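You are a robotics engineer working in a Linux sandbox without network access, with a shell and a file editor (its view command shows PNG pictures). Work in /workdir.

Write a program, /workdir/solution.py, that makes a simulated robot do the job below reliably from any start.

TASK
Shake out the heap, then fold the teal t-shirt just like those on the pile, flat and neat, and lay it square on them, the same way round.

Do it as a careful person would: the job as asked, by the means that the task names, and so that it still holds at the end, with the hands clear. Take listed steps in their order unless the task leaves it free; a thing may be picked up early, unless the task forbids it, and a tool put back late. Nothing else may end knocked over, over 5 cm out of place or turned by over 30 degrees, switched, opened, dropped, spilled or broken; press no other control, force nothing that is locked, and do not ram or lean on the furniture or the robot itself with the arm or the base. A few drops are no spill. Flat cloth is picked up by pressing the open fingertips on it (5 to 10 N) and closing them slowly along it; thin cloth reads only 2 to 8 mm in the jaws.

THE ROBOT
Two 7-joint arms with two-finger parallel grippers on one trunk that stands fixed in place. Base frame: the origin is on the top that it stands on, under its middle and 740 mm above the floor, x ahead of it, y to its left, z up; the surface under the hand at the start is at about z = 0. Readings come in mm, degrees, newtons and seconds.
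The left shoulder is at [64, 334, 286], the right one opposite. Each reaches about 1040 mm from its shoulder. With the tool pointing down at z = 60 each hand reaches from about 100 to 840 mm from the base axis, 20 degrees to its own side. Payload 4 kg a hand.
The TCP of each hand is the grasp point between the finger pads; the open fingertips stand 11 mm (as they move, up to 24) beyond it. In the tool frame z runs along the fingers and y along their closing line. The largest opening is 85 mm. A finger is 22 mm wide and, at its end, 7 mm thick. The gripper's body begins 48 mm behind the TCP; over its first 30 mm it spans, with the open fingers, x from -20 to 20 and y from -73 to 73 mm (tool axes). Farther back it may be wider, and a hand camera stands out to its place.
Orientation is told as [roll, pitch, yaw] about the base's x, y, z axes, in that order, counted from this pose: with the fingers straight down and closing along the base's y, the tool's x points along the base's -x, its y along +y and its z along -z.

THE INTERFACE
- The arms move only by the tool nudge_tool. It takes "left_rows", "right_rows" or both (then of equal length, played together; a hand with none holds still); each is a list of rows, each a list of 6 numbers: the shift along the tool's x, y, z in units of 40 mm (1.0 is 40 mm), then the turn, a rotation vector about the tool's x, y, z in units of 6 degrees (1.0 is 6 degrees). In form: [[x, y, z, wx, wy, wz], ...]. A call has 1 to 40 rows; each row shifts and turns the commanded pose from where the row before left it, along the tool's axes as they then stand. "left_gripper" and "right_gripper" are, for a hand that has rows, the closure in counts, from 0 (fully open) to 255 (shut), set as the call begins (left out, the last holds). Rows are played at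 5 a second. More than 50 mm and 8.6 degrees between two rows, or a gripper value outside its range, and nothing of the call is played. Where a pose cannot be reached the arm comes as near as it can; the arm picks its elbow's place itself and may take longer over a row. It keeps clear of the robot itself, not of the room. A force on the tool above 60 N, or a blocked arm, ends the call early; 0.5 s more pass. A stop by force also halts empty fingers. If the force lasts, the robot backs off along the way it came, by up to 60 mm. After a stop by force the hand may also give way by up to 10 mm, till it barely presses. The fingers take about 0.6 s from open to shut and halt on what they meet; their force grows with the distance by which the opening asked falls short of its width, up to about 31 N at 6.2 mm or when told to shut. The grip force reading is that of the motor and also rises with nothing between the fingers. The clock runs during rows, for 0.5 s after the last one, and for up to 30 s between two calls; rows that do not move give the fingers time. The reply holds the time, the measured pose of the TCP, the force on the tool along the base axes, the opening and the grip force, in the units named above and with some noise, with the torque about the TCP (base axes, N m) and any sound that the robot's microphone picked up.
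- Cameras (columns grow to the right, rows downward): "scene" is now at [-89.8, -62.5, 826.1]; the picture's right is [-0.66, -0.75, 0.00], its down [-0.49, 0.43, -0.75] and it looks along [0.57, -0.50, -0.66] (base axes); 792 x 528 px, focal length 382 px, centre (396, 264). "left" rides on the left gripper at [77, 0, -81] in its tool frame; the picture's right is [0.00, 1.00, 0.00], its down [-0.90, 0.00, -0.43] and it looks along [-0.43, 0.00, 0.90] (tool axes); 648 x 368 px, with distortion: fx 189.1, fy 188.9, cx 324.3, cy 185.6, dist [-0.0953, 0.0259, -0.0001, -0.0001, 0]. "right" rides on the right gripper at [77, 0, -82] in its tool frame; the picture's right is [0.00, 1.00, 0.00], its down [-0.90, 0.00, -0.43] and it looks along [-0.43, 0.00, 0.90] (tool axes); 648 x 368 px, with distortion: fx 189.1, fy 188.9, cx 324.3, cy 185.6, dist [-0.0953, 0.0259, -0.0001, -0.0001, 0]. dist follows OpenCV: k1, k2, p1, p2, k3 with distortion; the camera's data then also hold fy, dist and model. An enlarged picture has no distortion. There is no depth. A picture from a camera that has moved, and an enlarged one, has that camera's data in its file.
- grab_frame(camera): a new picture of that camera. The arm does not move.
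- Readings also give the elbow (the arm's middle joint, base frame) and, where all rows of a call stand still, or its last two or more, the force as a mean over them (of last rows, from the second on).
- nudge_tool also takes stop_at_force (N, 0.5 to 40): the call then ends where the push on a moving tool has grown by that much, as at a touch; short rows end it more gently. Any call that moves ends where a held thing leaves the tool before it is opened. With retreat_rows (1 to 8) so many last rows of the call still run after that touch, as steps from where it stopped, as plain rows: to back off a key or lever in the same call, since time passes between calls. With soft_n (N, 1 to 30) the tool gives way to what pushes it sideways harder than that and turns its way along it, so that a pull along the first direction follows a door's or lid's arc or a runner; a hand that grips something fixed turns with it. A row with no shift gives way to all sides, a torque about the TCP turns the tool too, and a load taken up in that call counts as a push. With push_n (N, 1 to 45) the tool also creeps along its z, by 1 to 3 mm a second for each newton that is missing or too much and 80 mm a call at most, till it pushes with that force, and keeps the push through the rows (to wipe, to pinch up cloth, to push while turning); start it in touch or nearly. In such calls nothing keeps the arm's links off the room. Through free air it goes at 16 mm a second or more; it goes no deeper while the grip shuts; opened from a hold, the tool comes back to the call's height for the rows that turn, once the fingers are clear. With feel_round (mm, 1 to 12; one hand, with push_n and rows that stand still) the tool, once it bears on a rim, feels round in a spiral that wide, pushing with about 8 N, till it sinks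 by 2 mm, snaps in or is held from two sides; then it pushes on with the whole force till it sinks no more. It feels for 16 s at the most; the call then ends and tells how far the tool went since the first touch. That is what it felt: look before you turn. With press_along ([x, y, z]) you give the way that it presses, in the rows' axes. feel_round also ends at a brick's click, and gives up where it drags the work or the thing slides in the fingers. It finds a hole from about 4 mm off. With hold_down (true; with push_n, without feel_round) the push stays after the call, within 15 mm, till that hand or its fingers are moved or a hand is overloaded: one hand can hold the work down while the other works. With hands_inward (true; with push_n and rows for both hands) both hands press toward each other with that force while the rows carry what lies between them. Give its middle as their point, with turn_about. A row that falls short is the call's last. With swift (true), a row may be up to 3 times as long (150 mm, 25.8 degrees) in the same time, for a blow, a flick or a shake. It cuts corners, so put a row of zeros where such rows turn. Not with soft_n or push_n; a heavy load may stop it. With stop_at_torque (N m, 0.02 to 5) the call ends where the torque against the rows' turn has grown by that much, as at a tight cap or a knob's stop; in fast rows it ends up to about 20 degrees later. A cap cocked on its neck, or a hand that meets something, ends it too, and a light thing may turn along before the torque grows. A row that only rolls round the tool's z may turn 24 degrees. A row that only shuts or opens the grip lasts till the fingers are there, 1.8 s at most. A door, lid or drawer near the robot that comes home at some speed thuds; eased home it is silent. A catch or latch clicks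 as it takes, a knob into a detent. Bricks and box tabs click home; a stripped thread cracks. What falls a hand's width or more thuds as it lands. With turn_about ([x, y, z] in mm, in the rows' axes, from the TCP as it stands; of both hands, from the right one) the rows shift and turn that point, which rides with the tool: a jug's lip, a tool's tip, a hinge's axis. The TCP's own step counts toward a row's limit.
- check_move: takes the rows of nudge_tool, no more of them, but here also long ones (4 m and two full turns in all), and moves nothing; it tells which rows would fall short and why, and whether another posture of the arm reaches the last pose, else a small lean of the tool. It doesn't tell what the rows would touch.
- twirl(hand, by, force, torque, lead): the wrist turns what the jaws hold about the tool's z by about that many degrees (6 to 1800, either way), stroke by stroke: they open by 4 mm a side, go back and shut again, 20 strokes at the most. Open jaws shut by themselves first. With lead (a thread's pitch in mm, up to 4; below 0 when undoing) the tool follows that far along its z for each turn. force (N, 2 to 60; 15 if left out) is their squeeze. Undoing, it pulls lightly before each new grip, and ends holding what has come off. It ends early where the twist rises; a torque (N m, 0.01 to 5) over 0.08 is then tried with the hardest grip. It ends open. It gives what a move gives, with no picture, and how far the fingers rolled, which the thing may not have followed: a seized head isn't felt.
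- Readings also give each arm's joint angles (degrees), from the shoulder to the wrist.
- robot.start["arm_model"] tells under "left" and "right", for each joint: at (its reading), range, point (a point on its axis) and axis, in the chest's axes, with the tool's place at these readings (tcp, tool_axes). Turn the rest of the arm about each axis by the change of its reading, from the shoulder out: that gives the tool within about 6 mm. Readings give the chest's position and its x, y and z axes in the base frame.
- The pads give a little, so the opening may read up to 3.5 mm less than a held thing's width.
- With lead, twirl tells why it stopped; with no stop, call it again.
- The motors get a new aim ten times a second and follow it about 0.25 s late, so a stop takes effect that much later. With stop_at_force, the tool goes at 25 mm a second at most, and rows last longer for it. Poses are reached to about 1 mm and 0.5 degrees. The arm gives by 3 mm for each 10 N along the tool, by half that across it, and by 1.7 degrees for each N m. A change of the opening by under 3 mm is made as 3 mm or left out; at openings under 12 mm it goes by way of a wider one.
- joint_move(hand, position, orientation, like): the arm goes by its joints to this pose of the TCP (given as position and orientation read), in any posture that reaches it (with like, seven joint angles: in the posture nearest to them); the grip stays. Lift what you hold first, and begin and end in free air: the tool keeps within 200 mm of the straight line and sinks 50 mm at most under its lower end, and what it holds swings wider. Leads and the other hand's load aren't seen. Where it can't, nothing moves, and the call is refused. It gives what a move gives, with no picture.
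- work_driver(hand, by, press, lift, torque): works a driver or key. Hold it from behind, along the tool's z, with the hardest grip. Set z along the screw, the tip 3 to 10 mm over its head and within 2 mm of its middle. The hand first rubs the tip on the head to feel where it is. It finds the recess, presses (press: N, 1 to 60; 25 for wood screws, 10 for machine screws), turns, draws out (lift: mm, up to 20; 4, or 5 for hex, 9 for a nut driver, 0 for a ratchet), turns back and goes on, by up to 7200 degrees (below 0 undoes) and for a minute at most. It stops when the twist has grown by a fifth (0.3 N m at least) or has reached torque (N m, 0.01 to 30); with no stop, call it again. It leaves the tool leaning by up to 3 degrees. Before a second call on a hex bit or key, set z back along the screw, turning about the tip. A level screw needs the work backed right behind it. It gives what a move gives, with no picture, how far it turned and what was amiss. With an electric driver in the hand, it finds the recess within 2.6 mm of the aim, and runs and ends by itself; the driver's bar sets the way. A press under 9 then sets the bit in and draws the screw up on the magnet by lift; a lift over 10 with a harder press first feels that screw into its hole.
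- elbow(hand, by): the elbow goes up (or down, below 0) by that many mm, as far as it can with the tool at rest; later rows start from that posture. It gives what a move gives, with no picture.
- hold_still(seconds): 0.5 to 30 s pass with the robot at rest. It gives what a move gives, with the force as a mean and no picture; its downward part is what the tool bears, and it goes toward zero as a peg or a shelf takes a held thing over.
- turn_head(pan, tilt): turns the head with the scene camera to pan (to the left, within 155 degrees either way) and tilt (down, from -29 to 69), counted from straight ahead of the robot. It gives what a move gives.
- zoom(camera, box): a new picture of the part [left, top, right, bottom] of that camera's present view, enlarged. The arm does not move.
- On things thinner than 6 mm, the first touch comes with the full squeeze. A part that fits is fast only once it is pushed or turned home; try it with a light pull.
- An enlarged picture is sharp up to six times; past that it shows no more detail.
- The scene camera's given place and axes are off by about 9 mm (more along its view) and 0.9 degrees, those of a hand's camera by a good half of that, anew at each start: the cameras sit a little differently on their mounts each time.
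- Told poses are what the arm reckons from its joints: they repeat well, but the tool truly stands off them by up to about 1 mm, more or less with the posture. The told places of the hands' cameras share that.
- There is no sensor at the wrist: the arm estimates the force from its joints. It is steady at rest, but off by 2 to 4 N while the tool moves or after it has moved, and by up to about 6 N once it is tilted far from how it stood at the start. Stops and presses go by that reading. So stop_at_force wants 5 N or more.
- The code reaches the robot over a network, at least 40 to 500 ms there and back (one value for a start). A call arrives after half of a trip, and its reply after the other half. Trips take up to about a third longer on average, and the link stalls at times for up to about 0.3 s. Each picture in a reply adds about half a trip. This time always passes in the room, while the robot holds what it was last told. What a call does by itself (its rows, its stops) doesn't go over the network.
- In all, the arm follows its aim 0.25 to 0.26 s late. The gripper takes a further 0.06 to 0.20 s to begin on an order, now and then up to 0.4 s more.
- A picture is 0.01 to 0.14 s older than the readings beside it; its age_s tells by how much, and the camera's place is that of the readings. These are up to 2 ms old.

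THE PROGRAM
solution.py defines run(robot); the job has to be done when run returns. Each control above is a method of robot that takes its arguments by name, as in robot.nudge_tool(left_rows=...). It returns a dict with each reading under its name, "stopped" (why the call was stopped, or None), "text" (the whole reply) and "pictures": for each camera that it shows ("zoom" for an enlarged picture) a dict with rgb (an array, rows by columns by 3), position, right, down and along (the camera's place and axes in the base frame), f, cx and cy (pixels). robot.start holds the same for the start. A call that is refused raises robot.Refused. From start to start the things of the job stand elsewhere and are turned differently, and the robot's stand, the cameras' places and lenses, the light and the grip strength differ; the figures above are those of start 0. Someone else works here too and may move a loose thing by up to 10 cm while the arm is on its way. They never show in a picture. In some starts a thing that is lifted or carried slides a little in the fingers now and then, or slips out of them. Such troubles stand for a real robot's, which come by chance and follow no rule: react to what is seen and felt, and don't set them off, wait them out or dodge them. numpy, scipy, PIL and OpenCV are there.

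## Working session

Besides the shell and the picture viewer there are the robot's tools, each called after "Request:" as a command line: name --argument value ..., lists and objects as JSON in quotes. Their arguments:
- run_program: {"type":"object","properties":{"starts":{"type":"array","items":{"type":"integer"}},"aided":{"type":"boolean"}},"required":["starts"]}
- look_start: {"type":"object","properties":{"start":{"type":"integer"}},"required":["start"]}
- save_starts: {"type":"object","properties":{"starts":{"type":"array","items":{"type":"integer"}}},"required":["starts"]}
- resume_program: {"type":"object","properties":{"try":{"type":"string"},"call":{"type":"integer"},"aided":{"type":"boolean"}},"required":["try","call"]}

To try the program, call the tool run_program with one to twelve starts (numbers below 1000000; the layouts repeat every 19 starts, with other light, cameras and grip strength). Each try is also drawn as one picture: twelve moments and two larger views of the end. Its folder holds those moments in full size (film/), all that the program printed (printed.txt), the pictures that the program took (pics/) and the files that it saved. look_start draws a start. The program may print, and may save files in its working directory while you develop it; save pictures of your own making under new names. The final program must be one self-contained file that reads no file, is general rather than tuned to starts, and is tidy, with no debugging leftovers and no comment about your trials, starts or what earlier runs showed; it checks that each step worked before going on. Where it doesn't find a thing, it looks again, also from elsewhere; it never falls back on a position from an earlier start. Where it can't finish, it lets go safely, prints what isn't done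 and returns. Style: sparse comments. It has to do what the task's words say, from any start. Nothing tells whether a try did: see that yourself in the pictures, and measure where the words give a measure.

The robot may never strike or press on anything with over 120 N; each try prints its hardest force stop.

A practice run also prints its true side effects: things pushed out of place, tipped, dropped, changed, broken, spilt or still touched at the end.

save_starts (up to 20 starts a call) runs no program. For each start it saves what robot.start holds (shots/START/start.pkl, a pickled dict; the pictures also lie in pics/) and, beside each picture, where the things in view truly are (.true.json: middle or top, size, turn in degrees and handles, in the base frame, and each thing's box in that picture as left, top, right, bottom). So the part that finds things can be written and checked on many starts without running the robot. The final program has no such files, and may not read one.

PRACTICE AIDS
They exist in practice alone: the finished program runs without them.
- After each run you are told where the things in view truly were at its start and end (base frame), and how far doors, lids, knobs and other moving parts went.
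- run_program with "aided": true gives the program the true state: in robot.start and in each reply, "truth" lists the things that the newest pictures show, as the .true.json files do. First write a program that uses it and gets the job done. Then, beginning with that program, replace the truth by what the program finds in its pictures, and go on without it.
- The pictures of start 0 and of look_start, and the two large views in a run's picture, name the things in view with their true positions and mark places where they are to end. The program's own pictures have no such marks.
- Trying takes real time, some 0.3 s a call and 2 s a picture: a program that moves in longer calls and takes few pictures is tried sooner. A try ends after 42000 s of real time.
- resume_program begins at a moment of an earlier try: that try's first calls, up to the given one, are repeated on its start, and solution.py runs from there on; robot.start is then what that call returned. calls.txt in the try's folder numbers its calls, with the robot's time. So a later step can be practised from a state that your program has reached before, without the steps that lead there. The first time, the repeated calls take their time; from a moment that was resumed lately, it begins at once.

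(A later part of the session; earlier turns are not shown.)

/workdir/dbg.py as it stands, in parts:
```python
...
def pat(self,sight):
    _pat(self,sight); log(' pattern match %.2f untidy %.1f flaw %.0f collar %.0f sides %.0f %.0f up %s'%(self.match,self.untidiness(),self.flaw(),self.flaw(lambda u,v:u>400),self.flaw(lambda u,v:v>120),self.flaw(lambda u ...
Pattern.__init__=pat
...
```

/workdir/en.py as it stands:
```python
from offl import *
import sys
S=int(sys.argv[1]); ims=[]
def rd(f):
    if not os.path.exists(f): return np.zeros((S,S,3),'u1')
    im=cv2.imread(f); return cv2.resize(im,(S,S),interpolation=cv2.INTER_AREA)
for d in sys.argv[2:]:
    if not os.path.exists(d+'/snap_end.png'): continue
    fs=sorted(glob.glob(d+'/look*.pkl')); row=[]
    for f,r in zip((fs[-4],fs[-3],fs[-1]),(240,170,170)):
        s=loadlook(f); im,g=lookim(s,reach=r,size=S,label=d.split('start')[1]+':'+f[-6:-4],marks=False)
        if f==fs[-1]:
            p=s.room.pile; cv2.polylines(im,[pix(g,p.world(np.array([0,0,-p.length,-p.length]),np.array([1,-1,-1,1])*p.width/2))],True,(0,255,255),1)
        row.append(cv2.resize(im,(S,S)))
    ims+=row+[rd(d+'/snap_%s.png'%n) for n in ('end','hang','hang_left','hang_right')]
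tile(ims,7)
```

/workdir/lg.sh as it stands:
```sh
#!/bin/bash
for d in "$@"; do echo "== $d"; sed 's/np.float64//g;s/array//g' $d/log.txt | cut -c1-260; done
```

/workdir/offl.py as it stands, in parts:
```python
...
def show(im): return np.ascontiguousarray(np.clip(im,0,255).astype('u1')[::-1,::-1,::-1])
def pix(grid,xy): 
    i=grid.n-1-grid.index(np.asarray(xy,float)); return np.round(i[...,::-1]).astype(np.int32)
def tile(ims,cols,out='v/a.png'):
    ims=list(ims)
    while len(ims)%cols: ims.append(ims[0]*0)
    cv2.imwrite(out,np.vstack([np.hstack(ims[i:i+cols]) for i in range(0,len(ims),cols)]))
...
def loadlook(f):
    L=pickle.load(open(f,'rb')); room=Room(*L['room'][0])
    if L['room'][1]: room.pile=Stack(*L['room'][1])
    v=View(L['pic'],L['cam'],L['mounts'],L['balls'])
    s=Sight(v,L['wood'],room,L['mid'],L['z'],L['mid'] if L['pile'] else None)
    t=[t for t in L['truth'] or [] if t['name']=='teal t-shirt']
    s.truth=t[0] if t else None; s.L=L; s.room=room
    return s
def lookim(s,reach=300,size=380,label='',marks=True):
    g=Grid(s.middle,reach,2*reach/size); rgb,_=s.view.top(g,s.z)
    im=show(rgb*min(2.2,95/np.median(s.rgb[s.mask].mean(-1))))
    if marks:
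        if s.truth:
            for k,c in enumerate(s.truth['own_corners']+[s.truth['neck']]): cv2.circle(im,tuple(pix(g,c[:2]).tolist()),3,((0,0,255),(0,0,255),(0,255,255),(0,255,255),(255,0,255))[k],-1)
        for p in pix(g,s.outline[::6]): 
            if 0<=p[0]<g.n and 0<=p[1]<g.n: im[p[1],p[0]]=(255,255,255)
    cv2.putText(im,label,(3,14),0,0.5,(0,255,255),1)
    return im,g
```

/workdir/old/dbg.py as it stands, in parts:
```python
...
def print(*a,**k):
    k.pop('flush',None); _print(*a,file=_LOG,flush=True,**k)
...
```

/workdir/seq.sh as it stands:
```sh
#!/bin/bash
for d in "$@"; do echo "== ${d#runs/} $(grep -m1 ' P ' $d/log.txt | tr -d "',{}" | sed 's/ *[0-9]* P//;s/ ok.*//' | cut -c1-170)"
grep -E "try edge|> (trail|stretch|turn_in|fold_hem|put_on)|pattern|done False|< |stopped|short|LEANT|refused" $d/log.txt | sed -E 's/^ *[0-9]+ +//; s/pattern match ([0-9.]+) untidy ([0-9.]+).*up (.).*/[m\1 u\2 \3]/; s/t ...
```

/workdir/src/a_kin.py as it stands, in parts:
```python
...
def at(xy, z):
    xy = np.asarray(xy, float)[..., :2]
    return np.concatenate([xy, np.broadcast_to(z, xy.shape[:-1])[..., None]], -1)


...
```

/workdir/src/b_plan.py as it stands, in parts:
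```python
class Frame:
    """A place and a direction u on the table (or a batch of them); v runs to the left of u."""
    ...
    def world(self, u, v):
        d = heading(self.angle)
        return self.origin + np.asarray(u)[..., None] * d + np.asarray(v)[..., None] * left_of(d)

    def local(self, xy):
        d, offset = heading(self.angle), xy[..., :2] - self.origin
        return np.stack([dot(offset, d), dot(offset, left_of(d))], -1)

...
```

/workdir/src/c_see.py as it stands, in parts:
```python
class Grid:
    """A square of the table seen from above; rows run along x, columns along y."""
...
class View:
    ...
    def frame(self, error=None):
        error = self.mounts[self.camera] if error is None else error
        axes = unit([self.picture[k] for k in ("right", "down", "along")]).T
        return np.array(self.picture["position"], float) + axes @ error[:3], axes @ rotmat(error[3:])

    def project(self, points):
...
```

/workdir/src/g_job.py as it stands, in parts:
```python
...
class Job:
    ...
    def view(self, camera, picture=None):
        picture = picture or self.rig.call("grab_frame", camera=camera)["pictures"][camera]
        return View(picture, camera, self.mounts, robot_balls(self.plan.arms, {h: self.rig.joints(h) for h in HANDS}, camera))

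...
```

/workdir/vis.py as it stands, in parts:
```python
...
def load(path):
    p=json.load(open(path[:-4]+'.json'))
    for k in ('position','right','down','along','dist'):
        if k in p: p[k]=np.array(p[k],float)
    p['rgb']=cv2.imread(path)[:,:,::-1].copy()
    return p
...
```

Request:
run_program --starts '[171,173,176,179,180,182,183,184,186,187,188,189]' --aided true

```text
start 171: the program ran to its end; ended at 845 s after 338 calls; force stops 0; side effects: none; picture: runs/038_start171/film.png
truly, at the start (base frame, mm): teal t-shirt middle [622.0, -431.0, 32.0], its own corners (two of the hem, then the upper outer ends) [[694.0, -396.0, 1.0], [629.0, -430.0, 1.0], [540.0, -356.0, 1.0], [701.0, -481.0, 1.0]], the middle of its top edge [535.0, -439.0, 5.0], 20% lying open; folded teal t-shirt middle [420.0, 12.0, 31.0], turned 159.0 degrees; folded teal t-shirt middle [420.0, 2.0, 10.0], turned 157.0 degrees
truly, at the end (base frame, mm): teal t-shirt middle [424.0, 29.0, 56.0], its own corners (two of the hem, then the upper outer ends) [[415.0, -34.0, 56.0], [335.0, 34.0, 45.0], [330.0, 16.0, 56.0], [468.0, -44.0, 46.0]], the middle of its top edge [374.0, -89.0, 43.0], 33% lying open; folded teal t-shirt middle [420.0, 12.0, 31.0], turned 159.0 degrees; folded teal t-shirt middle [420.0, 2.0, 10.0], turned 157.0 degrees
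SPOILT a side did not fold straight
END 27 [[-111, 80], [-111, -105], [104, -85], [100, 97]] hem [[45, 12, 56], [10, -87, 45], [111, -7, 43]] gap 106 top 80.0

start 173: the program ran to its end; ended at 529 s after 222 calls; force stops 0; side effects: none; picture: runs/038_start173/film.png
truly, at the start (base frame, mm): teal t-shirt middle [146.0, -191.0, 32.0], its own corners (two of the hem, then the upper outer ends) [[225.0, -204.0, 1.0], [152.0, -194.0, 1.0], [124.0, -82.0, 1.0], [181.0, -278.0, 1.0]], the middle of its top edge [71.0, -146.0, 5.0], 20% lying open
truly, at the end (base frame, mm): teal t-shirt middle [359.0, 342.0, 59.0], its own corners (two of the hem, then the upper outer ends) [[312.0, 330.0, 57.0], [296.0, 365.0, 52.0], [314.0, 308.0, 65.0], [288.0, 343.0, 43.0]], the middle of its top edge [233.0, 345.0, 43.0], 28% lying open; folded teal t-shirt middle [339.0, 342.0, 31.0], turned 99.0 degrees; folded teal t-shirt middle [328.0, 331.0, 10.0], turned 96.0 degrees
END 17 [[-109, 86], [-115, -78], [114, -75], [97, 90]] hem [[29, 8, 57], [39, -29, 52], [104, -20, 43]] gap 39 top 84.0

start 176: the program ran to its end; ended at 742 s after 298 calls; force stops 0; side effects: none; picture: runs/038_start176/film.png
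truly, at the start (base frame, mm): teal t-shirt middle [196.0, -38.0, 32.0], its own corners (two of the hem, then the upper outer ends) [[188.0, 41.0, 1.0], [198.0, -31.0, 1.0], [96.0, -88.0, 1.0], [271.0, 18.0, 1.0]], the middle of its top edge [173.0, -122.0, 5.0], 21% lying open
truly, at the end (base frame, mm): teal t-shirt middle [-172.0, 258.0, 59.0], its own corners (two of the hem, then the upper outer ends) [[-158.0, 191.0, 50.0], [-219.0, 216.0, 46.0], [-189.0, 182.0, 66.0], [-204.0, 213.0, 46.0]], the middle of its top edge [-174.0, 136.0, 43.0], 29% lying open; folded teal t-shirt middle [-177.0, 236.0, 31.0], turned 175.0 degrees
END 20 [[-115, -80], [71, -82], [100, 91], [-111, 93]] hem [[43, 23, 50], [24, -40, 46], [99, 12, 43]] gap 66 top 85.0

start 179: the program ran to its end; ended at 697 s after 242 calls; force stops 0; side effects: none; picture: runs/038_start179/film.png
truly, at the start (base frame, mm): teal t-shirt middle [308.0, -54.0, 32.0], its own corners (two of the hem, then the upper outer ends) [[270.0, 16.0, 1.0], [307.0, -47.0, 1.0], [236.0, -139.0, 1.0], [355.0, 26.0, 1.0]], the middle of its top edge [320.0, -141.0, 5.0], 20% lying open
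truly, at the end (base frame, mm): teal t-shirt middle [-486.0, -38.0, 14.0], its own corners (two of the hem, then the upper outer ends) [[-534.0, 58.0, 6.0], [-570.0, -11.0, 12.0], [-475.0, 17.0, 8.0], [-536.0, -32.0, 16.0]], the middle of its top edge [-569.0, 45.0, 2.0], 28% lying open; folded teal t-shirt middle [-174.0, 194.0, 31.0], turned 159.0 degrees; folded teal t-shirt middle [-171.0, 185.0, 10.0], turned 157.0 degrees
SPOILT a side did not fold straight
ERR ion.py", line 1162, in pinch
    self.get_ready(plan)
    ~~~~~~~~~~~~~~^^^^^^
  File "solution.py", line 1158, in get_ready
    self.arrange(goals)
    ~~~~~~~~~~~~^^^^^^^
  File "solution.py", line 1151, in arrange
    raise Failed("the arms found no way")
<run_path>.Failed: the arms found no way

start 180: the program ran to its end; ended at 405 s after 170 calls; force stops 0; side effects: none; picture: runs/038_start180/film.png
truly, at the start (base frame, mm): teal t-shirt middle [211.0, -502.0, 32.0], its own corners (two of the hem, then the upper outer ends) [[285.0, -530.0, 1.0], [216.0, -507.0, 1.0], [209.0, -391.0, 1.0], [229.0, -594.0, 1.0]], the middle of its top edge [145.0, -445.0, 5.0], 21% lying open; folded teal t-shirt middle [366.0, -37.0, 31.0], turned 60.0 degrees; folded teal t-shirt middle [358.0, -40.0, 10.0], turned 58.0 degrees
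truly, at the end (base frame, mm): teal t-shirt middle [390.0, -47.0, 56.0], its own corners (two of the hem, then the upper outer ends) [[312.0, -25.0, 45.0], [357.0, 36.0, 55.0], [336.0, -51.0, 67.0], [387.0, 8.0, 52.0]], the middle of its top edge [280.0, 12.0, 43.0], 28% lying open; folded teal t-shirt middle [366.0, -37.0, 31.0], turned 60.0 degrees; folded teal t-shirt middle [358.0, -40.0, 10.0], turned 58.0 degrees
END 14 [[-120, -86], [95, -84], [91, 85], [-118, 86]] hem [[53, 17, 45], [44, -59, 55], [99, 1, 43]] gap 76 top 82.0

start 182: the program ran to its end; ended at 564 s after 235 calls; force stops 0; side effects: none; picture: runs/038_start182/film.png
truly, at the start (base frame, mm): teal t-shirt middle [499.0, -453.0, 32.0], its own corners (two of the hem, then the upper outer ends) [[535.0, -381.0, 1.0], [505.0, -448.0, 1.0], [389.0, -442.0, 1.0], [592.0, -445.0, 1.0]], the middle of its top edge [435.0, -512.0, 5.0], 20% lying open; folded teal t-shirt middle [255.0, -22.0, 31.0], turned 114.0 degrees; folded teal t-shirt middle [250.0, -31.0, 10.0], turned 112.0 degrees
truly, at the end (base frame, mm): teal t-shirt middle [466.0, -364.0, 6.0], its own corners (two of the hem, then the upper outer ends) [[464.0, -616.0, 11.0], [338.0, -519.0, 21.0], [517.0, -288.0, 32.0], [696.0, -358.0, 6.0]], the middle of its top edge [515.0, -167.0, 2.0], 69% lying open; folded teal t-shirt middle [255.0, -22.0, 31.0], turned 114.0 degrees; folded teal t-shirt middle [250.0, -31.0, 10.0], turned 112.0 degrees
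SPOILT a side did not fold straight
SPOILT a side did not fold straight

start 183: the program ran to its end; ended at 894 s after 341 calls; force stops 0; side effects: none; picture: runs/038_start183/film.png
truly, at the start (base frame, mm): teal t-shirt middle [199.0, -473.0, 32.0], its own corners (two of the hem, then the upper outer ends) [[277.0, -489.0, 1.0], [205.0, -478.0, 1.0], [180.0, -364.0, 1.0], [230.0, -561.0, 1.0]], the middle of its top edge [125.0, -427.0, 5.0], 20% lying open; folded teal t-shirt middle [371.0, -113.0, 31.0], turned 68.0 degrees; folded teal t-shirt middle [361.0, -118.0, 10.0], turned 65.0 degrees
truly, at the end (base frame, mm): teal t-shirt middle [390.0, -124.0, 57.0], its own corners (two of the hem, then the upper outer ends) [[312.0, -177.0, 47.0], [383.0, -51.0, 48.0], [315.0, -84.0, 48.0], [341.0, -80.0, 46.0]], the middle of its top edge [263.0, -75.0, 42.0], 32% lying open; folded teal t-shirt middle [361.0, -118.0, 10.0], turned 65.0 degrees
SPOILT a side did not fold straight
END 24 [[-121, -82], [107, -83], [108, 92], [-124, 89]] hem [[31, 81, 47], [12, -62, 48], [114, 5, 42]] gap 145 top 79.0
    conv = _array_converter(obj)
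ValueError: setting an array element with a sequence. The requested array has an inhomogeneous shape after 2 dimensions. The detected shape was (2, 3) + inhomogeneous part.

start 184: the program ran to its end; ended at 436 s after 176 calls; force stops 0; side effects: none; picture: runs/038_start184/film.png
truly, at the start (base frame, mm): teal t-shirt middle [609.0, -431.0, 32.0], its own corners (two of the hem, then the upper outer ends) [[656.0, -367.0, 1.0], [615.0, -427.0, 1.0], [502.0, -401.0, 1.0], [702.0, -440.0, 1.0]], the middle of its top edge [535.0, -477.0, 5.0], 20% lying open; folded teal t-shirt middle [395.0, -3.0, 31.0], turned 131.0 degrees; folded teal t-shirt middle [387.0, -9.0, 10.0], turned 128.0 degrees
truly, at the end (base frame, mm): teal t-shirt middle [412.0, -3.0, 58.0], its own corners (two of the hem, then the upper outer ends) [[415.0, -89.0, 43.0], [361.0, -10.0, 48.0], [389.0, -48.0, 63.0], [425.0, -66.0, 65.0]], the middle of its top edge [309.0, -71.0, 43.0], 32% lying open; folded teal t-shirt middle [395.0, -3.0, 31.0], turned 131.0 degrees; folded teal t-shirt middle [387.0, -9.0, 10.0], turned 128.0 degrees
END 15 [[-107, -93], [106, -83], [93, 116], [-103, 86]] hem [[41, 78, 43], [30, -17, 48], [110, -5, 43]] gap 96 top 80.0
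    conv = _array_converter(obj)
ValueError: setting an array element with a sequence. The requested array has an inhomogeneous shape after 2 dimensions. The detected shape was (2, 3) + inhomogeneous part.

start 186: the program ran to its end; ended at 390 s after 156 calls; force stops 0; side effects: none; picture: runs/038_start186/film.png
truly, at the start (base frame, mm): teal t-shirt middle [245.0, -266.0, 32.0], its own corners (two of the hem, then the upper outer ends) [[325.0, -273.0, 1.0], [251.0, -269.0, 1.0], [214.0, -160.0, 1.0], [287.0, -350.0, 1.0]], the middle of its top edge [166.0, -229.0, 5.0], 21% lying open
truly, at the end (base frame, mm): teal t-shirt middle [398.0, 280.0, 58.0], its own corners (two of the hem, then the upper outer ends) [[344.0, 280.0, 43.0], [348.0, 315.0, 46.0], [325.0, 263.0, 55.0], [349.0, 316.0, 62.0]], the middle of its top edge [272.0, 303.0, 50.0], 29% lying open
END 13 [[-118, -85], [105, -85], [97, 80], [-124, 76]] hem [[32, 10, 43], [35, -26, 46], [107, 1, 50]] gap 35 top 81.0

start 187: the program ran to its end; ended at 591 s after 225 calls; force stops 0; side effects: none; picture: runs/038_start187/film.png
truly, at the start (base frame, mm): teal t-shirt middle [379.0, -56.0, 32.0], its own corners (two of the hem, then the upper outer ends) [[382.0, 23.0, 1.0], [382.0, -50.0, 1.0], [275.0, -93.0, 1.0], [460.0, -10.0, 1.0]], the middle of its top edge [346.0, -137.0, 5.0], 20% lying open
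truly, at the end (base frame, mm): teal t-shirt middle [-197.0, 241.0, 59.0], its own corners (two of the hem, then the upper outer ends) [[-160.0, 198.0, 56.0], [-222.0, 185.0, 49.0], [-214.0, 166.0, 59.0], [-214.0, 198.0, 71.0]], the middle of its top edge [-183.0, 117.0, 43.0], 29% lying open; folded teal t-shirt middle [-180.0, 215.0, 10.0], turned -170.0 degrees
SPOILT a side did not fold straight
END 15 [[-107, 85], [-105, -88], [100, -92], [103, 81]] hem [[34, 25, 56], [32, -38, 49], [107, -16, 43]] gap 64 top 85.0

start 188: the program ran to its end; ended at 606 s after 244 calls; force stops 0; side effects: none; picture: runs/038_start188/film.png
truly, at the start (base frame, mm): teal t-shirt middle [315.0, -63.0, 32.0], its own corners (two of the hem, then the upper outer ends) [[293.0, 14.0, 1.0], [316.0, -56.0, 1.0], [227.0, -130.0, 1.0], [378.0, 6.0, 1.0]], the middle of its top edge [308.0, -150.0, 5.0], 20% lying open
truly, at the end (base frame, mm): teal t-shirt middle [-184.0, 242.0, 59.0], its own corners (two of the hem, then the upper outer ends) [[-160.0, 163.0, 45.0], [-243.0, 220.0, 43.0], [-148.0, 202.0, 65.0], [-221.0, 194.0, 50.0]], the middle of its top edge [-179.0, 114.0, 43.0], 27% lying open; folded teal t-shirt middle [-186.0, 222.0, 31.0], turned -179.0 degrees; folded teal t-shirt middle [-181.0, 212.0, 10.0], turned 179.0 degrees
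END 17 [[-108, 84], [-110, -87], [118, -48], [109, 84]] hem [[59, 25, 45], [1, -57, 43], [108, 5, 43]] gap 101 top 83.0
    conv = _array_converter(obj)
ValueError: setting an array element with a sequence. The requested array has an inhomogeneous shape after 2 dimensions. The detected shape was (2, 3) + inhomogeneous part.

start 189: the program ran to its end; ended at 374 s after 143 calls; force stops 0; side effects: none; picture: runs/038_start189/film.png
truly, at the start (base frame, mm): teal t-shirt middle [267.0, -311.0, 32.0], its own corners (two of the hem, then the upper outer ends) [[339.0, -278.0, 1.0], [274.0, -311.0, 1.0], [188.0, -233.0, 1.0], [344.0, -364.0, 1.0]], the middle of its top edge [180.0, -316.0, 5.0], 21% lying open; folded teal t-shirt middle [362.0, 159.0, 31.0], turned 89.0 degrees; folded teal t-shirt middle [352.0, 157.0, 10.0], turned 86.0 degrees
truly, at the end (base frame, mm): teal t-shirt middle [379.0, 154.0, 56.0], its own corners (two of the hem, then the upper outer ends) [[311.0, 126.0, 48.0], [318.0, 196.0, 46.0], [320.0, 132.0, 63.0], [300.0, 150.0, 43.0]], the middle of its top edge [252.0, 158.0, 43.0], 30% lying open; folded teal t-shirt middle [362.0, 159.0, 31.0], turned 89.0 degrees; folded teal t-shirt middle [352.0, 157.0, 10.0], turned 86.0 degrees
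END 12 [[-120, 75], [-117, -85], [115, -67], [79, 108]] hem [[50, 34, 48], [45, -36, 46], [110, 3, 43]] gap 70 top 78.0
```

```bash
cd /workdir && ./seq.sh runs/038_* && grep -h -A12 Traceback runs/038_start183/log.txt | tail -14 | cut -c1-200; python3 en.py 230 runs/038_*
```

```text
== 038_start171 
trail stretch stopped! short! [m0.64 u9.8 T] e2T [m0.64 u2.4 F] e2F [m0.81 u0.9 F] turn_in turn_in [m0.60 u3.9 F] e-1F x e-1T x trail stretch [m0.57 u10.4 F] e2F [m0.66 u1.9 T] e-1T x e1T [m0.56 u3.2 F] e3F [m0.77 u2.2 F] e1F x e-1F x e1T [m0.61 u2.1 T] e3T [m0.75 u1.5 F] e-1F x e1F x e-1T x e2F [m0.80 u1.5 F] e-1F x e1F x e-1T x e3F [m0.80 u2.2 F] e2F [m0.81 u1.3 F] turn_in turn_in turn_in turn_in fold_hem put_on_pile 
== 038_start173 
trail stretch [m0.60 u10.0 F] e2F [m0.80 u1.5 F] e1F [m0.74 u1.7 F] e3F [m0.79 u2.8 F] e2F [m0.81 u1.5 F] e-1F [m0.81 u1.8 F] e1F [m0.97 u0.5 F] turn_in turn_in fold_hem put_on_pile 
== 038_start176 
refused! trail refused! stretch x trail stretch [m0.39 u16.5 T] e2T [m0.36 u11.7 F] stretch trail stretch [m0.67 u8.9 F] e2F [m0.82 u1.5 F] e1F [m0.89 u1.6 F] e-1F [m0.99 u0.4 F] turn_in turn_in turn_in fold_hem put_on_pile 
== 038_start179 
trail stretch [m0.69 u11.2 F] e2F [m0.81 u1.3 F] e1F [m0.89 u1.3 F] e-1F [m0.97 u0.4 F] turn_in [m0.62 u3.9 F] e-1F short! FAIL [m0.89 u0.6 F] turn_in turn_in fold_hem put_on_pile refused! refused! refused! refused! refused! refused! refused! refused! refused! refused! 
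== 038_start180 
trail stretch [m0.62 u8.9 F] e-1F [m0.86 u1.8 F] e3F [m0.90 u0.6 F] turn_in turn_in turn_in fold_hem put_on_pile 
== 038_start182 
trail stretch [m0.67 u8.9 F] e-1F [m0.90 u1.2 F] e3F [m0.95 u0.5 F] turn_in turn_in turn_in [m0.30 u5.9 F] trail stretch [m0.64 u8.0 T] e1T [m0.77 u1.4 F] e3F [m0.86 u1.4 F] e1F [m0.97 u0.7 F] turn_in 
== 038_start183 
trail stretch [m0.63 u9.4 F] e-1F [m0.70 u1.6 F] e3F [m0.88 u2.3 F] e2F [m0.86 u1.1 F] e1F x e-1F x e1T x e-1T [m0.90 u1.3 T] e-1T [m0.97 u0.5 F] turn_in turn_in [m0.62 u4.0 F] e-1F short! stopped! short! stopped! short! LEANT! FAIL stretch [m0.42 u5.8 F] e3F FAIL [m0.32 u6.8 F] stretch [m0.40 u7.4 F] e1F [m0.96 u0.6 F] turn_in turn_in turn_in fold_hem put_on_pile 
== 038_start184 
trail stretch [m0.57 u9.7 T] e1T x e3T [m0.49 u3.5 F] e2F [m0.71 u2.2 F] e-1F x e3F [m0.85 u0.9 F] turn_in turn_in turn_in fold_hem put_on_pile 
== 038_start186 
trail stretch [m0.64 u9.0 T] e1T [m0.84 u1.2 F] e3F [m0.93 u0.9 F] turn_in turn_in fold_hem put_on_pile 
== 038_start187 
trail stretch [m0.61 u9.8 F] e2F [m0.79 u1.2 F] e1F [m0.93 u0.6 F] turn_in [m0.63 u4.1 F] e-1F [m0.96 u0.5 F] turn_in turn_in fold_hem refused! put_on_pile 
== 038_start188 
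refused! trail stretch [m0.64 u8.7 T] e1T [m0.59 u2.7 F] e3F [m0.73 u2.4 F] e2F [m0.79 u1.6 F] e1F [m0.89 u1.8 F] e-1F [m0.89 u0.6 F] turn_in turn_in turn_in fold_hem put_on_pile 
== 038_start189 
trail stretch [m0.65 u8.5 F] e2F [m0.93 u0.7 F] turn_in turn_in fold_hem put_on_pile 
 4211 Traceback (most recent call last):
  File "solution.py", line 1773, in run
    try: f(robot)
         ~^^^^^^^
  File "solution.py", line 1830, in run
    log('take_back',job.take_back()); p=job.plan.room.pile; job.find_pile(); q=job.plan.room.pile
                    ~~~~~~~~~~~~~^^
  File "solution.py", line 1699, in take_back
    return self.trail(holds)
           ~~~~~~~~~~^^^^^^^
  File "solution.py", line 1786, in g
    log('>',name,*[np.round(x) if isinstance(x,(np.ndarray,list)) and name!='rehang' else x for x in a if isinstance(x,(np.ndarray,list,bool,int,float))]); t=time.time()
                   ~~~~~~~~^^^
```

View /workdir/v/a.png

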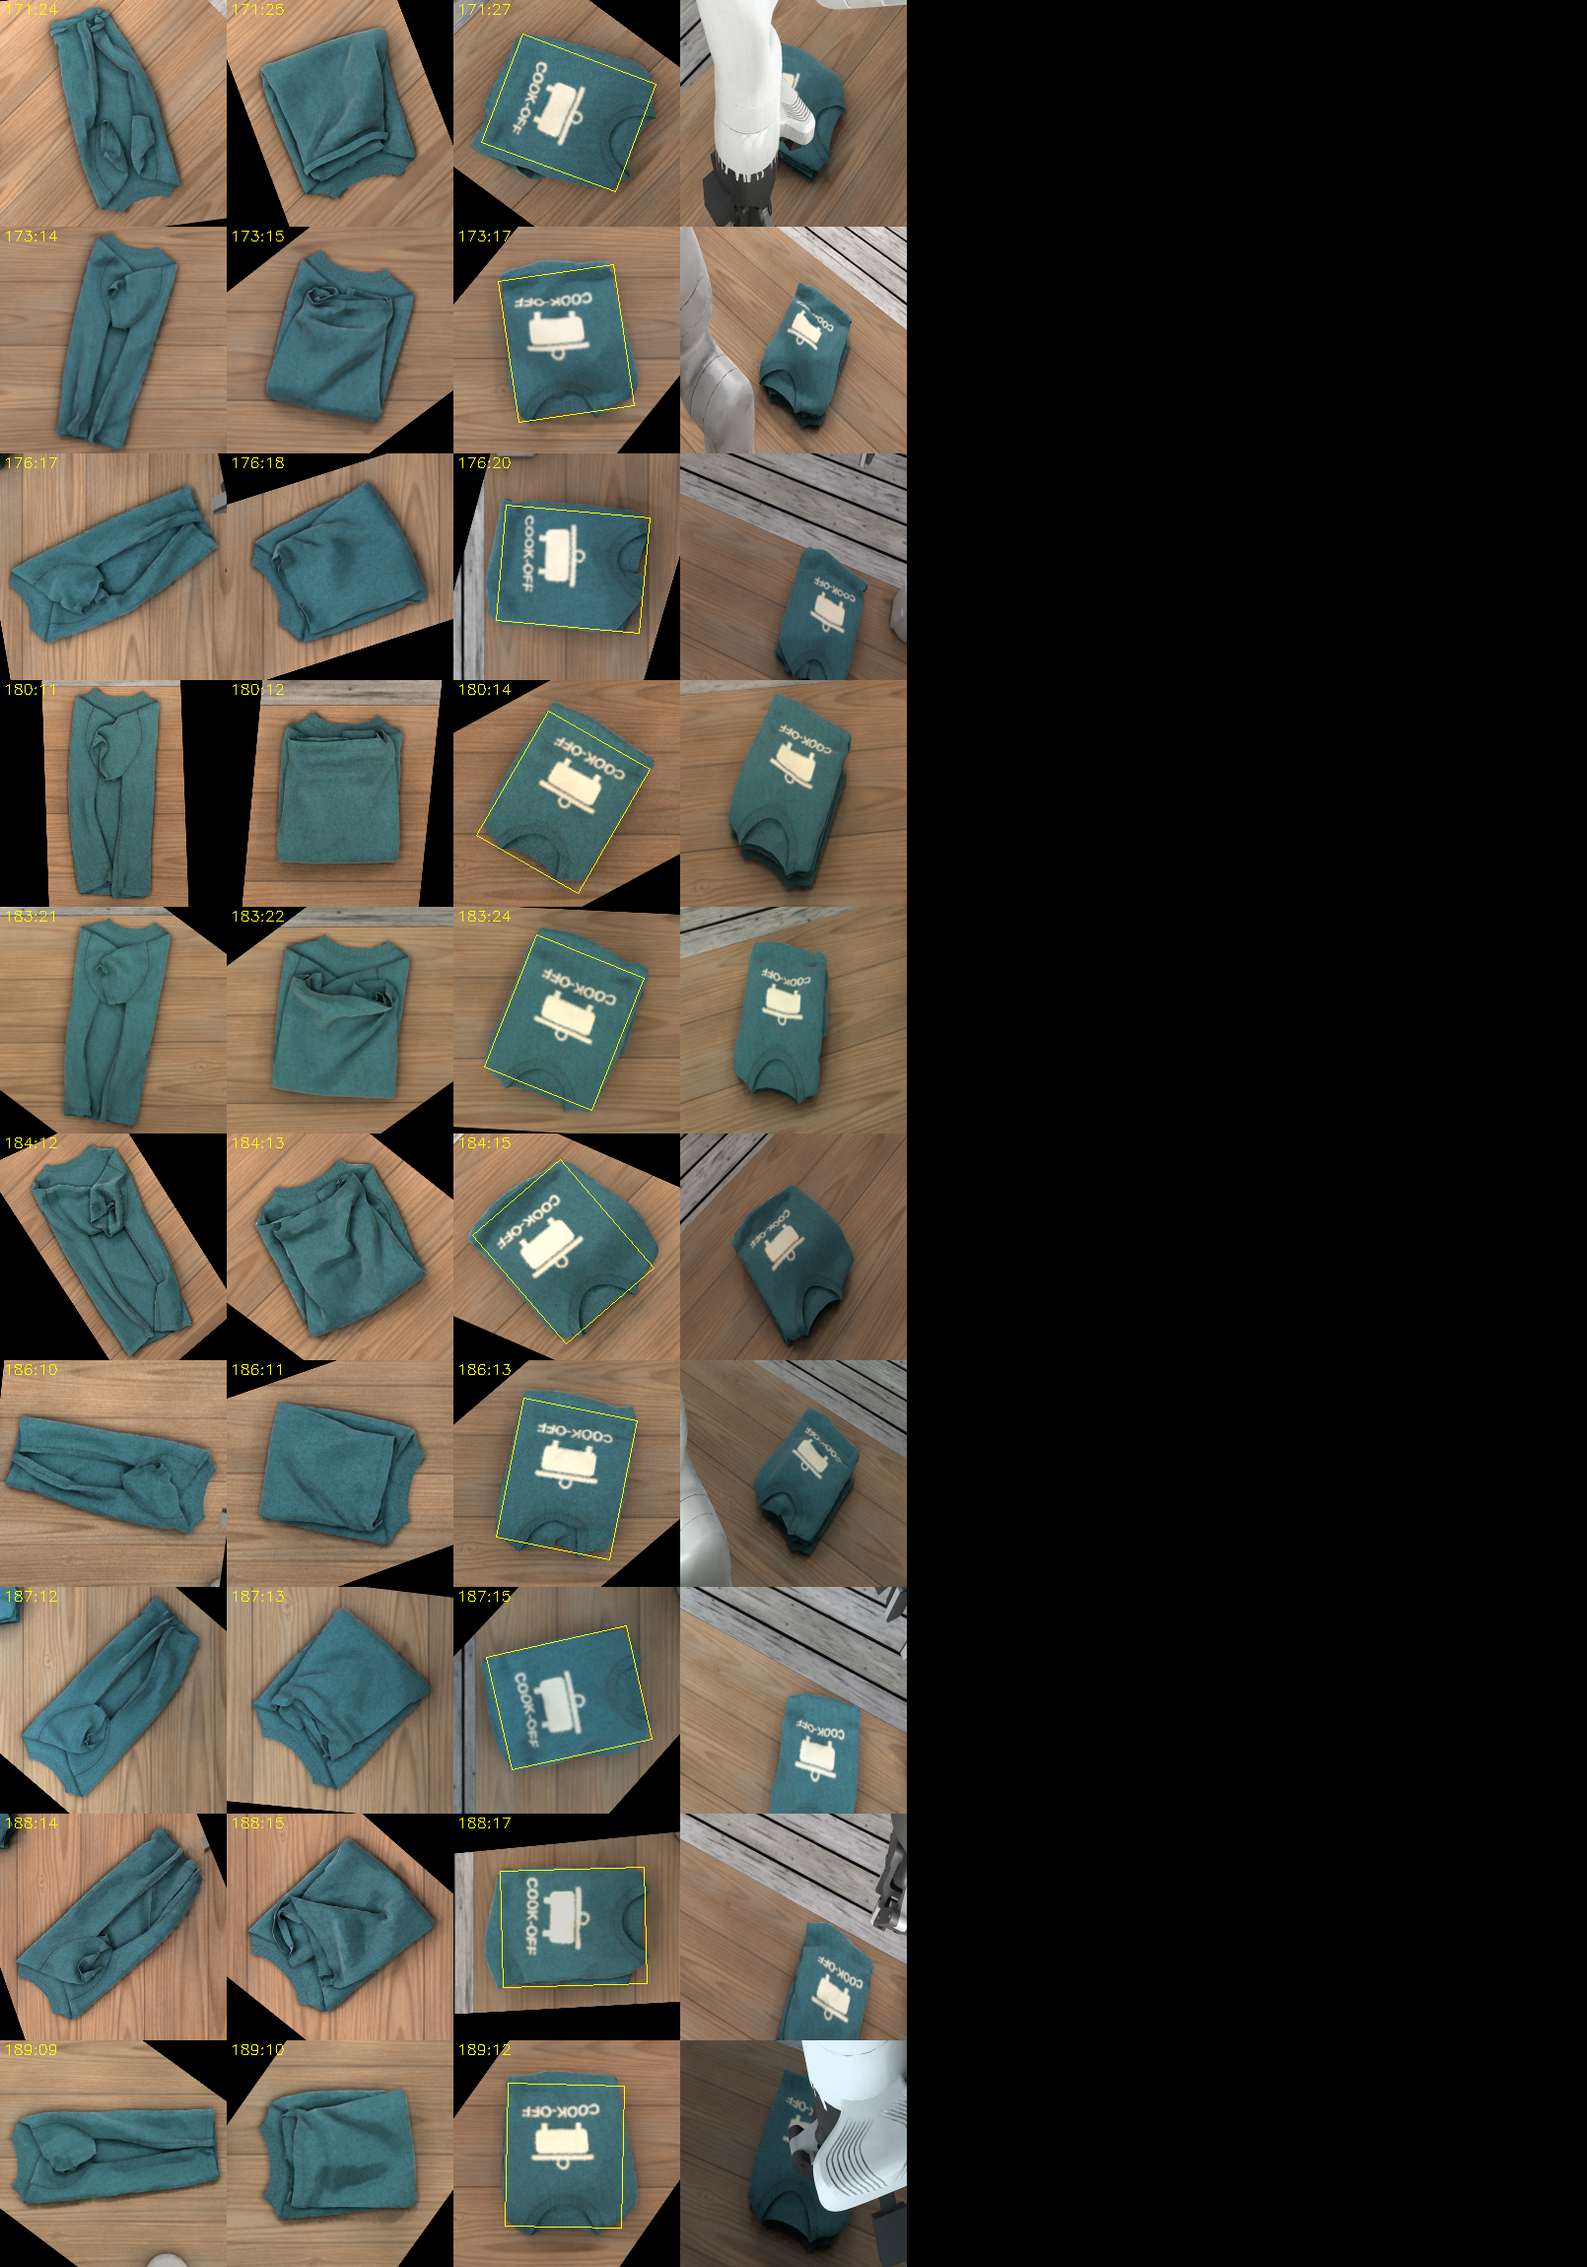

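```bash
cd /workdir && grep -H -E " side -?1 line|SPOILT|strip|packet" runs/038_*/log.txt | sed 's/np.float64//g; s/runs.038_start//; s/.log.txt//' | sed -E 's/([0-9]+\.[0-9])[0-9]+/\1/g' | cut -c1-150
```

```text
171: 1349 side 1 line [76.  91.3] got [95.7 96.1]
171: 1349 SPOILT a side did not fold straight
171: 3362 side 1 line [76.  91.3] got [67.9 85. ]
171: 3555 side -1 line [80.  94.5] got [ 82.2 106.2]
171: 3555 strip 421.3 173.8 6.4 8.5 sides [(58.1), (72.4)] end 339.0
171: 3675 packet 221.5 181.7 3.8 13.5
173: 2129 side 1 line [76.  92.4] got [73.2 85.2]
173: 2282 side -1 line [77.4 96. ] got [82.6 95. ]
173: 2282 strip 431.5 169.5 5.1 8.9 sides [(67.3), (76.6)] end 359.3
173: 2464 packet 225.9 177.5 3.0 2.8
176: 2652 side 1 line [76.  91.9] got [ 85.1 103.8]
176: 2733 side -1 line [71.5 86. ] got [83.1 88.9]
176: 2733 strip 427.9 180.9 5.4 9.2 sides [(71.1), (79.9)] end 349.3
176: 2874 packet 222.3 181.8 4.2 7.1
179: 1747 side 1 line [76.  92.2] got [97.2 99.2]
179: 1747 SPOILT a side did not fold straight
179: 2208 side 1 line [76.  92.2] got [73.2 94.9]
179: 2378 side -1 line [77.4 90.9] got [88.3 85.8]
179: 2378 strip 425.3 172.1 4.6 8.8 sides [(68.9), (78.6)] end 345.9
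179: 2585 packet 223.2 176.2 3.5 5.0
179:    if self.put_on_pile(self.find_packet(strip.world(-110, 0), strip.angle)):
180: 1539 side 1 line [76.  92.5] got [78.5 92.1]
180: 1665 side -1 line [74.7 92.7] got [90.3 91. ]
180: 1665 strip 430.1 174.6 4.4 8.0 sides [(73.4), (84.3)] end 353.7
180: 1879 packet 220.3 177.4 3.1 3.1
182: 1351 side 1 line [76.  92.3] got [74.6 87. ]
182: 1538 side -1 line [76.7 94.9] got [103.4  96.7]
182: 1538 SPOILT a side did not fold straight
182: 2842 side 1 line [76.  92.3] got [53.6 79.2]
182: 2842 SPOILT a side did not fold straight
183: 2346 side 1 line [76.  91.6] got [95.5 96.7]
183: 2346 SPOILT a side did not fold straight
183: 3720 side 1 line [76.  91.6] got [82.4 98.5]
183: 3851 side -1 line [72.8 88.1] got [84.1 87.4]
183: 3851 strip 422.8 177.2 4.6 7.6 sides [(74.5), (81.9)] end 340.8
183: 4001 packet 234.8 183.0 3.1 4.1
184: 1723 side 1 line [76.  92.2] got [78.4 93.6]
184: 1930 side -1 line [74.8 91.6] got [ 92.5 102.6]
184: 1930 strip 432.1 187.4 5.3 8.2 sides [(79.1), (78.3)] end 357.8
184: 2084 packet 226.7 194.3 3.9 3.0
186: 1264 side 1 line [76.  91.9] got [79.9 89.1]
186: 1458 side -1 line [74.1 93.4] got [76.3 92.4]
186: 1458 strip 420.8 172.9 4.6 6.7 sides [(78.7), (73.6)] end 337.6
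186: 1697 packet 226.2 179.4 2.9 2.1
187: 1545 side 1 line [76. 93.] got [94.3 91.9]
187: 1545 SPOILT a side did not fold straight
187: 2042 side 1 line [76. 93.] got [76.4 92. ]
187: 2167 side -1 line [75.8 93.6] got [86.2 93.9]
187: 2167 strip 427.3 175.6 5.5 6.5 sides [(62.6), (77.0)] end 345.9
187: 2356 packet 223.1 179.6 2.8 2.2
188: 2021 side 1 line [76.  92.5] got [ 91.8 102.9]
188: 2187 side -1 line [68.1 87.3] got [80.8 79.9]
188: 2187 strip 429.8 177.3 4.1 4.1 sides [(70.2), (83.0)] end 350.9
188: 2354 packet 233.3 175.5 3.8 6.1
189: 1198 side 1 line [76.  92.1] got [80.3 85.2]
189: 1393 side -1 line [73.8 95.6] got [82.6 97.4]
189: 1393 strip 430.6 174.8 4.4 7.8 sides [(74.3), (79.4)] end 356.3
189: 1571 packet 224.7 180.1 3.3 3.7
```

```bash
cd /workdir && cat > fm.py <<'E'
from offl import *
import sys
ims=[]
for d in sys.argv[1:]:
    if not os.path.exists(d+'/snap_end.png'): continue
    fs=sorted(glob.glob(d+'/look*.pkl'))
    f=[f for f in fs if pickle.load(open(f,'rb'))['z']>50][0]
    s=loadlook(f); p=s.room.pile; F=Frame(p.middle,p.angle); u,v=F.local(s.outline).T
    ink=F.local(s.grid.xy[s.ink]); t=s.truth
    m=np.abs(v)<60; k=np.abs(u)<70
    print(d[5:],'fold med %.0f max %.0f'%(np.median(u[m&(u<0)]),u.min()),'collar %.0f'%u.max(),'sides med %.0f %.0f max %.0f %.0f'%(np.median(v[k&(v>0)]),np.median(v[k&(v<0)]),v.max(),v.min()),'L %.0f W %.0f'%(np.ptp(u),np.ptp(v)),'ink',s.inked,ink.mean(0).round(),'neck',F.local(np.array(t['neck'])).round() if t else '', 'eye',F.local(s.view.frame()[0]).round())
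    g=Grid((0,0),150,0.8); xy=F.world(g.xy[...,0],g.xy[...,1]); uv=s.view.project(at(xy,s.z)).astype('f4')
    im=show(cv2.remap(s.view.rgb,uv[...,0],uv[...,1],cv2.INTER_LINEAR)*min(2.2,95/np.median(s.rgb[s.mask].mean(-1))))
    cv2.polylines(im,[pix(g,np.array([[1,1],[1,-1],[-1,-1],[-1,1]])*(p.length/2,p.width/2))],True,(0,255,255),1)
    if t:
        for c in t['own_corners']+[t['neck']]: cv2.circle(im,tuple(pix(g,F.local(np.array(c))).tolist()),3,(0,0,255),-1)
        for c in t['corners']: cv2.circle(im,tuple(pix(g,F.local(np.array(c))).tolist()),3,(255,255,255),-1)
    cv2.putText(im,d.split('start')[1],(3,14),0,0.5,(0,255,255),1); ims.append(im)
tile(ims,4)
E
python3 fm.py runs/038_*
```

```text
038_start171 fold med -117 max -123 collar 124 sides med 102 -102 max 106 -112 L 246 W 218 ink 5164.0 [-24.  -0.] neck [112. -10.] eye [11. 21.]
038_start173 fold med -122 max -127 collar 114 sides med 90 -87 max 98 -92 L 241 W 191 ink 5520.0 [-26. -10.] neck [106. -21.] eye [-36. -15.]
038_start176 fold med -123 max -128 collar 111 sides med 96 -88 max 98 -90 L 239 W 189 ink 4632.0 [-29.  18.] neck [99. 12.] eye [  1. -22.]
038_start180 fold med -127 max -131 collar 109 sides med 86 -94 max 89 -96 L 239 W 185 ink 5116.0 [-38.   0.] neck [101.  -1.] eye [-5. -6.]
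038_start183 fold med -126 max -129 collar 122 sides med 93 -91 max 100 -93 L 251 W 194 ink 5160.0 [-18.   1.] neck [117.   4.] eye [-21. -21.]
038_start184 fold med -119 max -124 collar 119 sides med 116 -91 max 123 -96 L 243 W 220 ink 5408.0 [-30. -10.] neck [107.  -5.] eye [-2. 14.]
038_start186 fold med -124 max -127 collar 119 sides med 88 -90 max 90 -93 L 246 W 183 ink 5140.0 [-30.  -2.] neck [107.   1.] eye [-16. -24.]
038_start187 fold med -120 max -123 collar 116 sides med 87 -91 max 90 -98 L 239 W 187 ink 5064.0 [-23.  -5.] neck [108. -16.] eye [17.  8.]
038_start188 fold med -129 max -134 collar 112 sides med 88 -85 max 91 -88 L 246 W 179 ink 5332.0 [-24.  17.] neck [106.   4.] eye [-37. -32.]
038_start189 fold med -123 max -126 collar 119 sides med 100 -91 max 110 -92 L 245 W 202 ink 5436.0 [-28.  -4.] neck [113.   2.] eye [-4. 19.]
```

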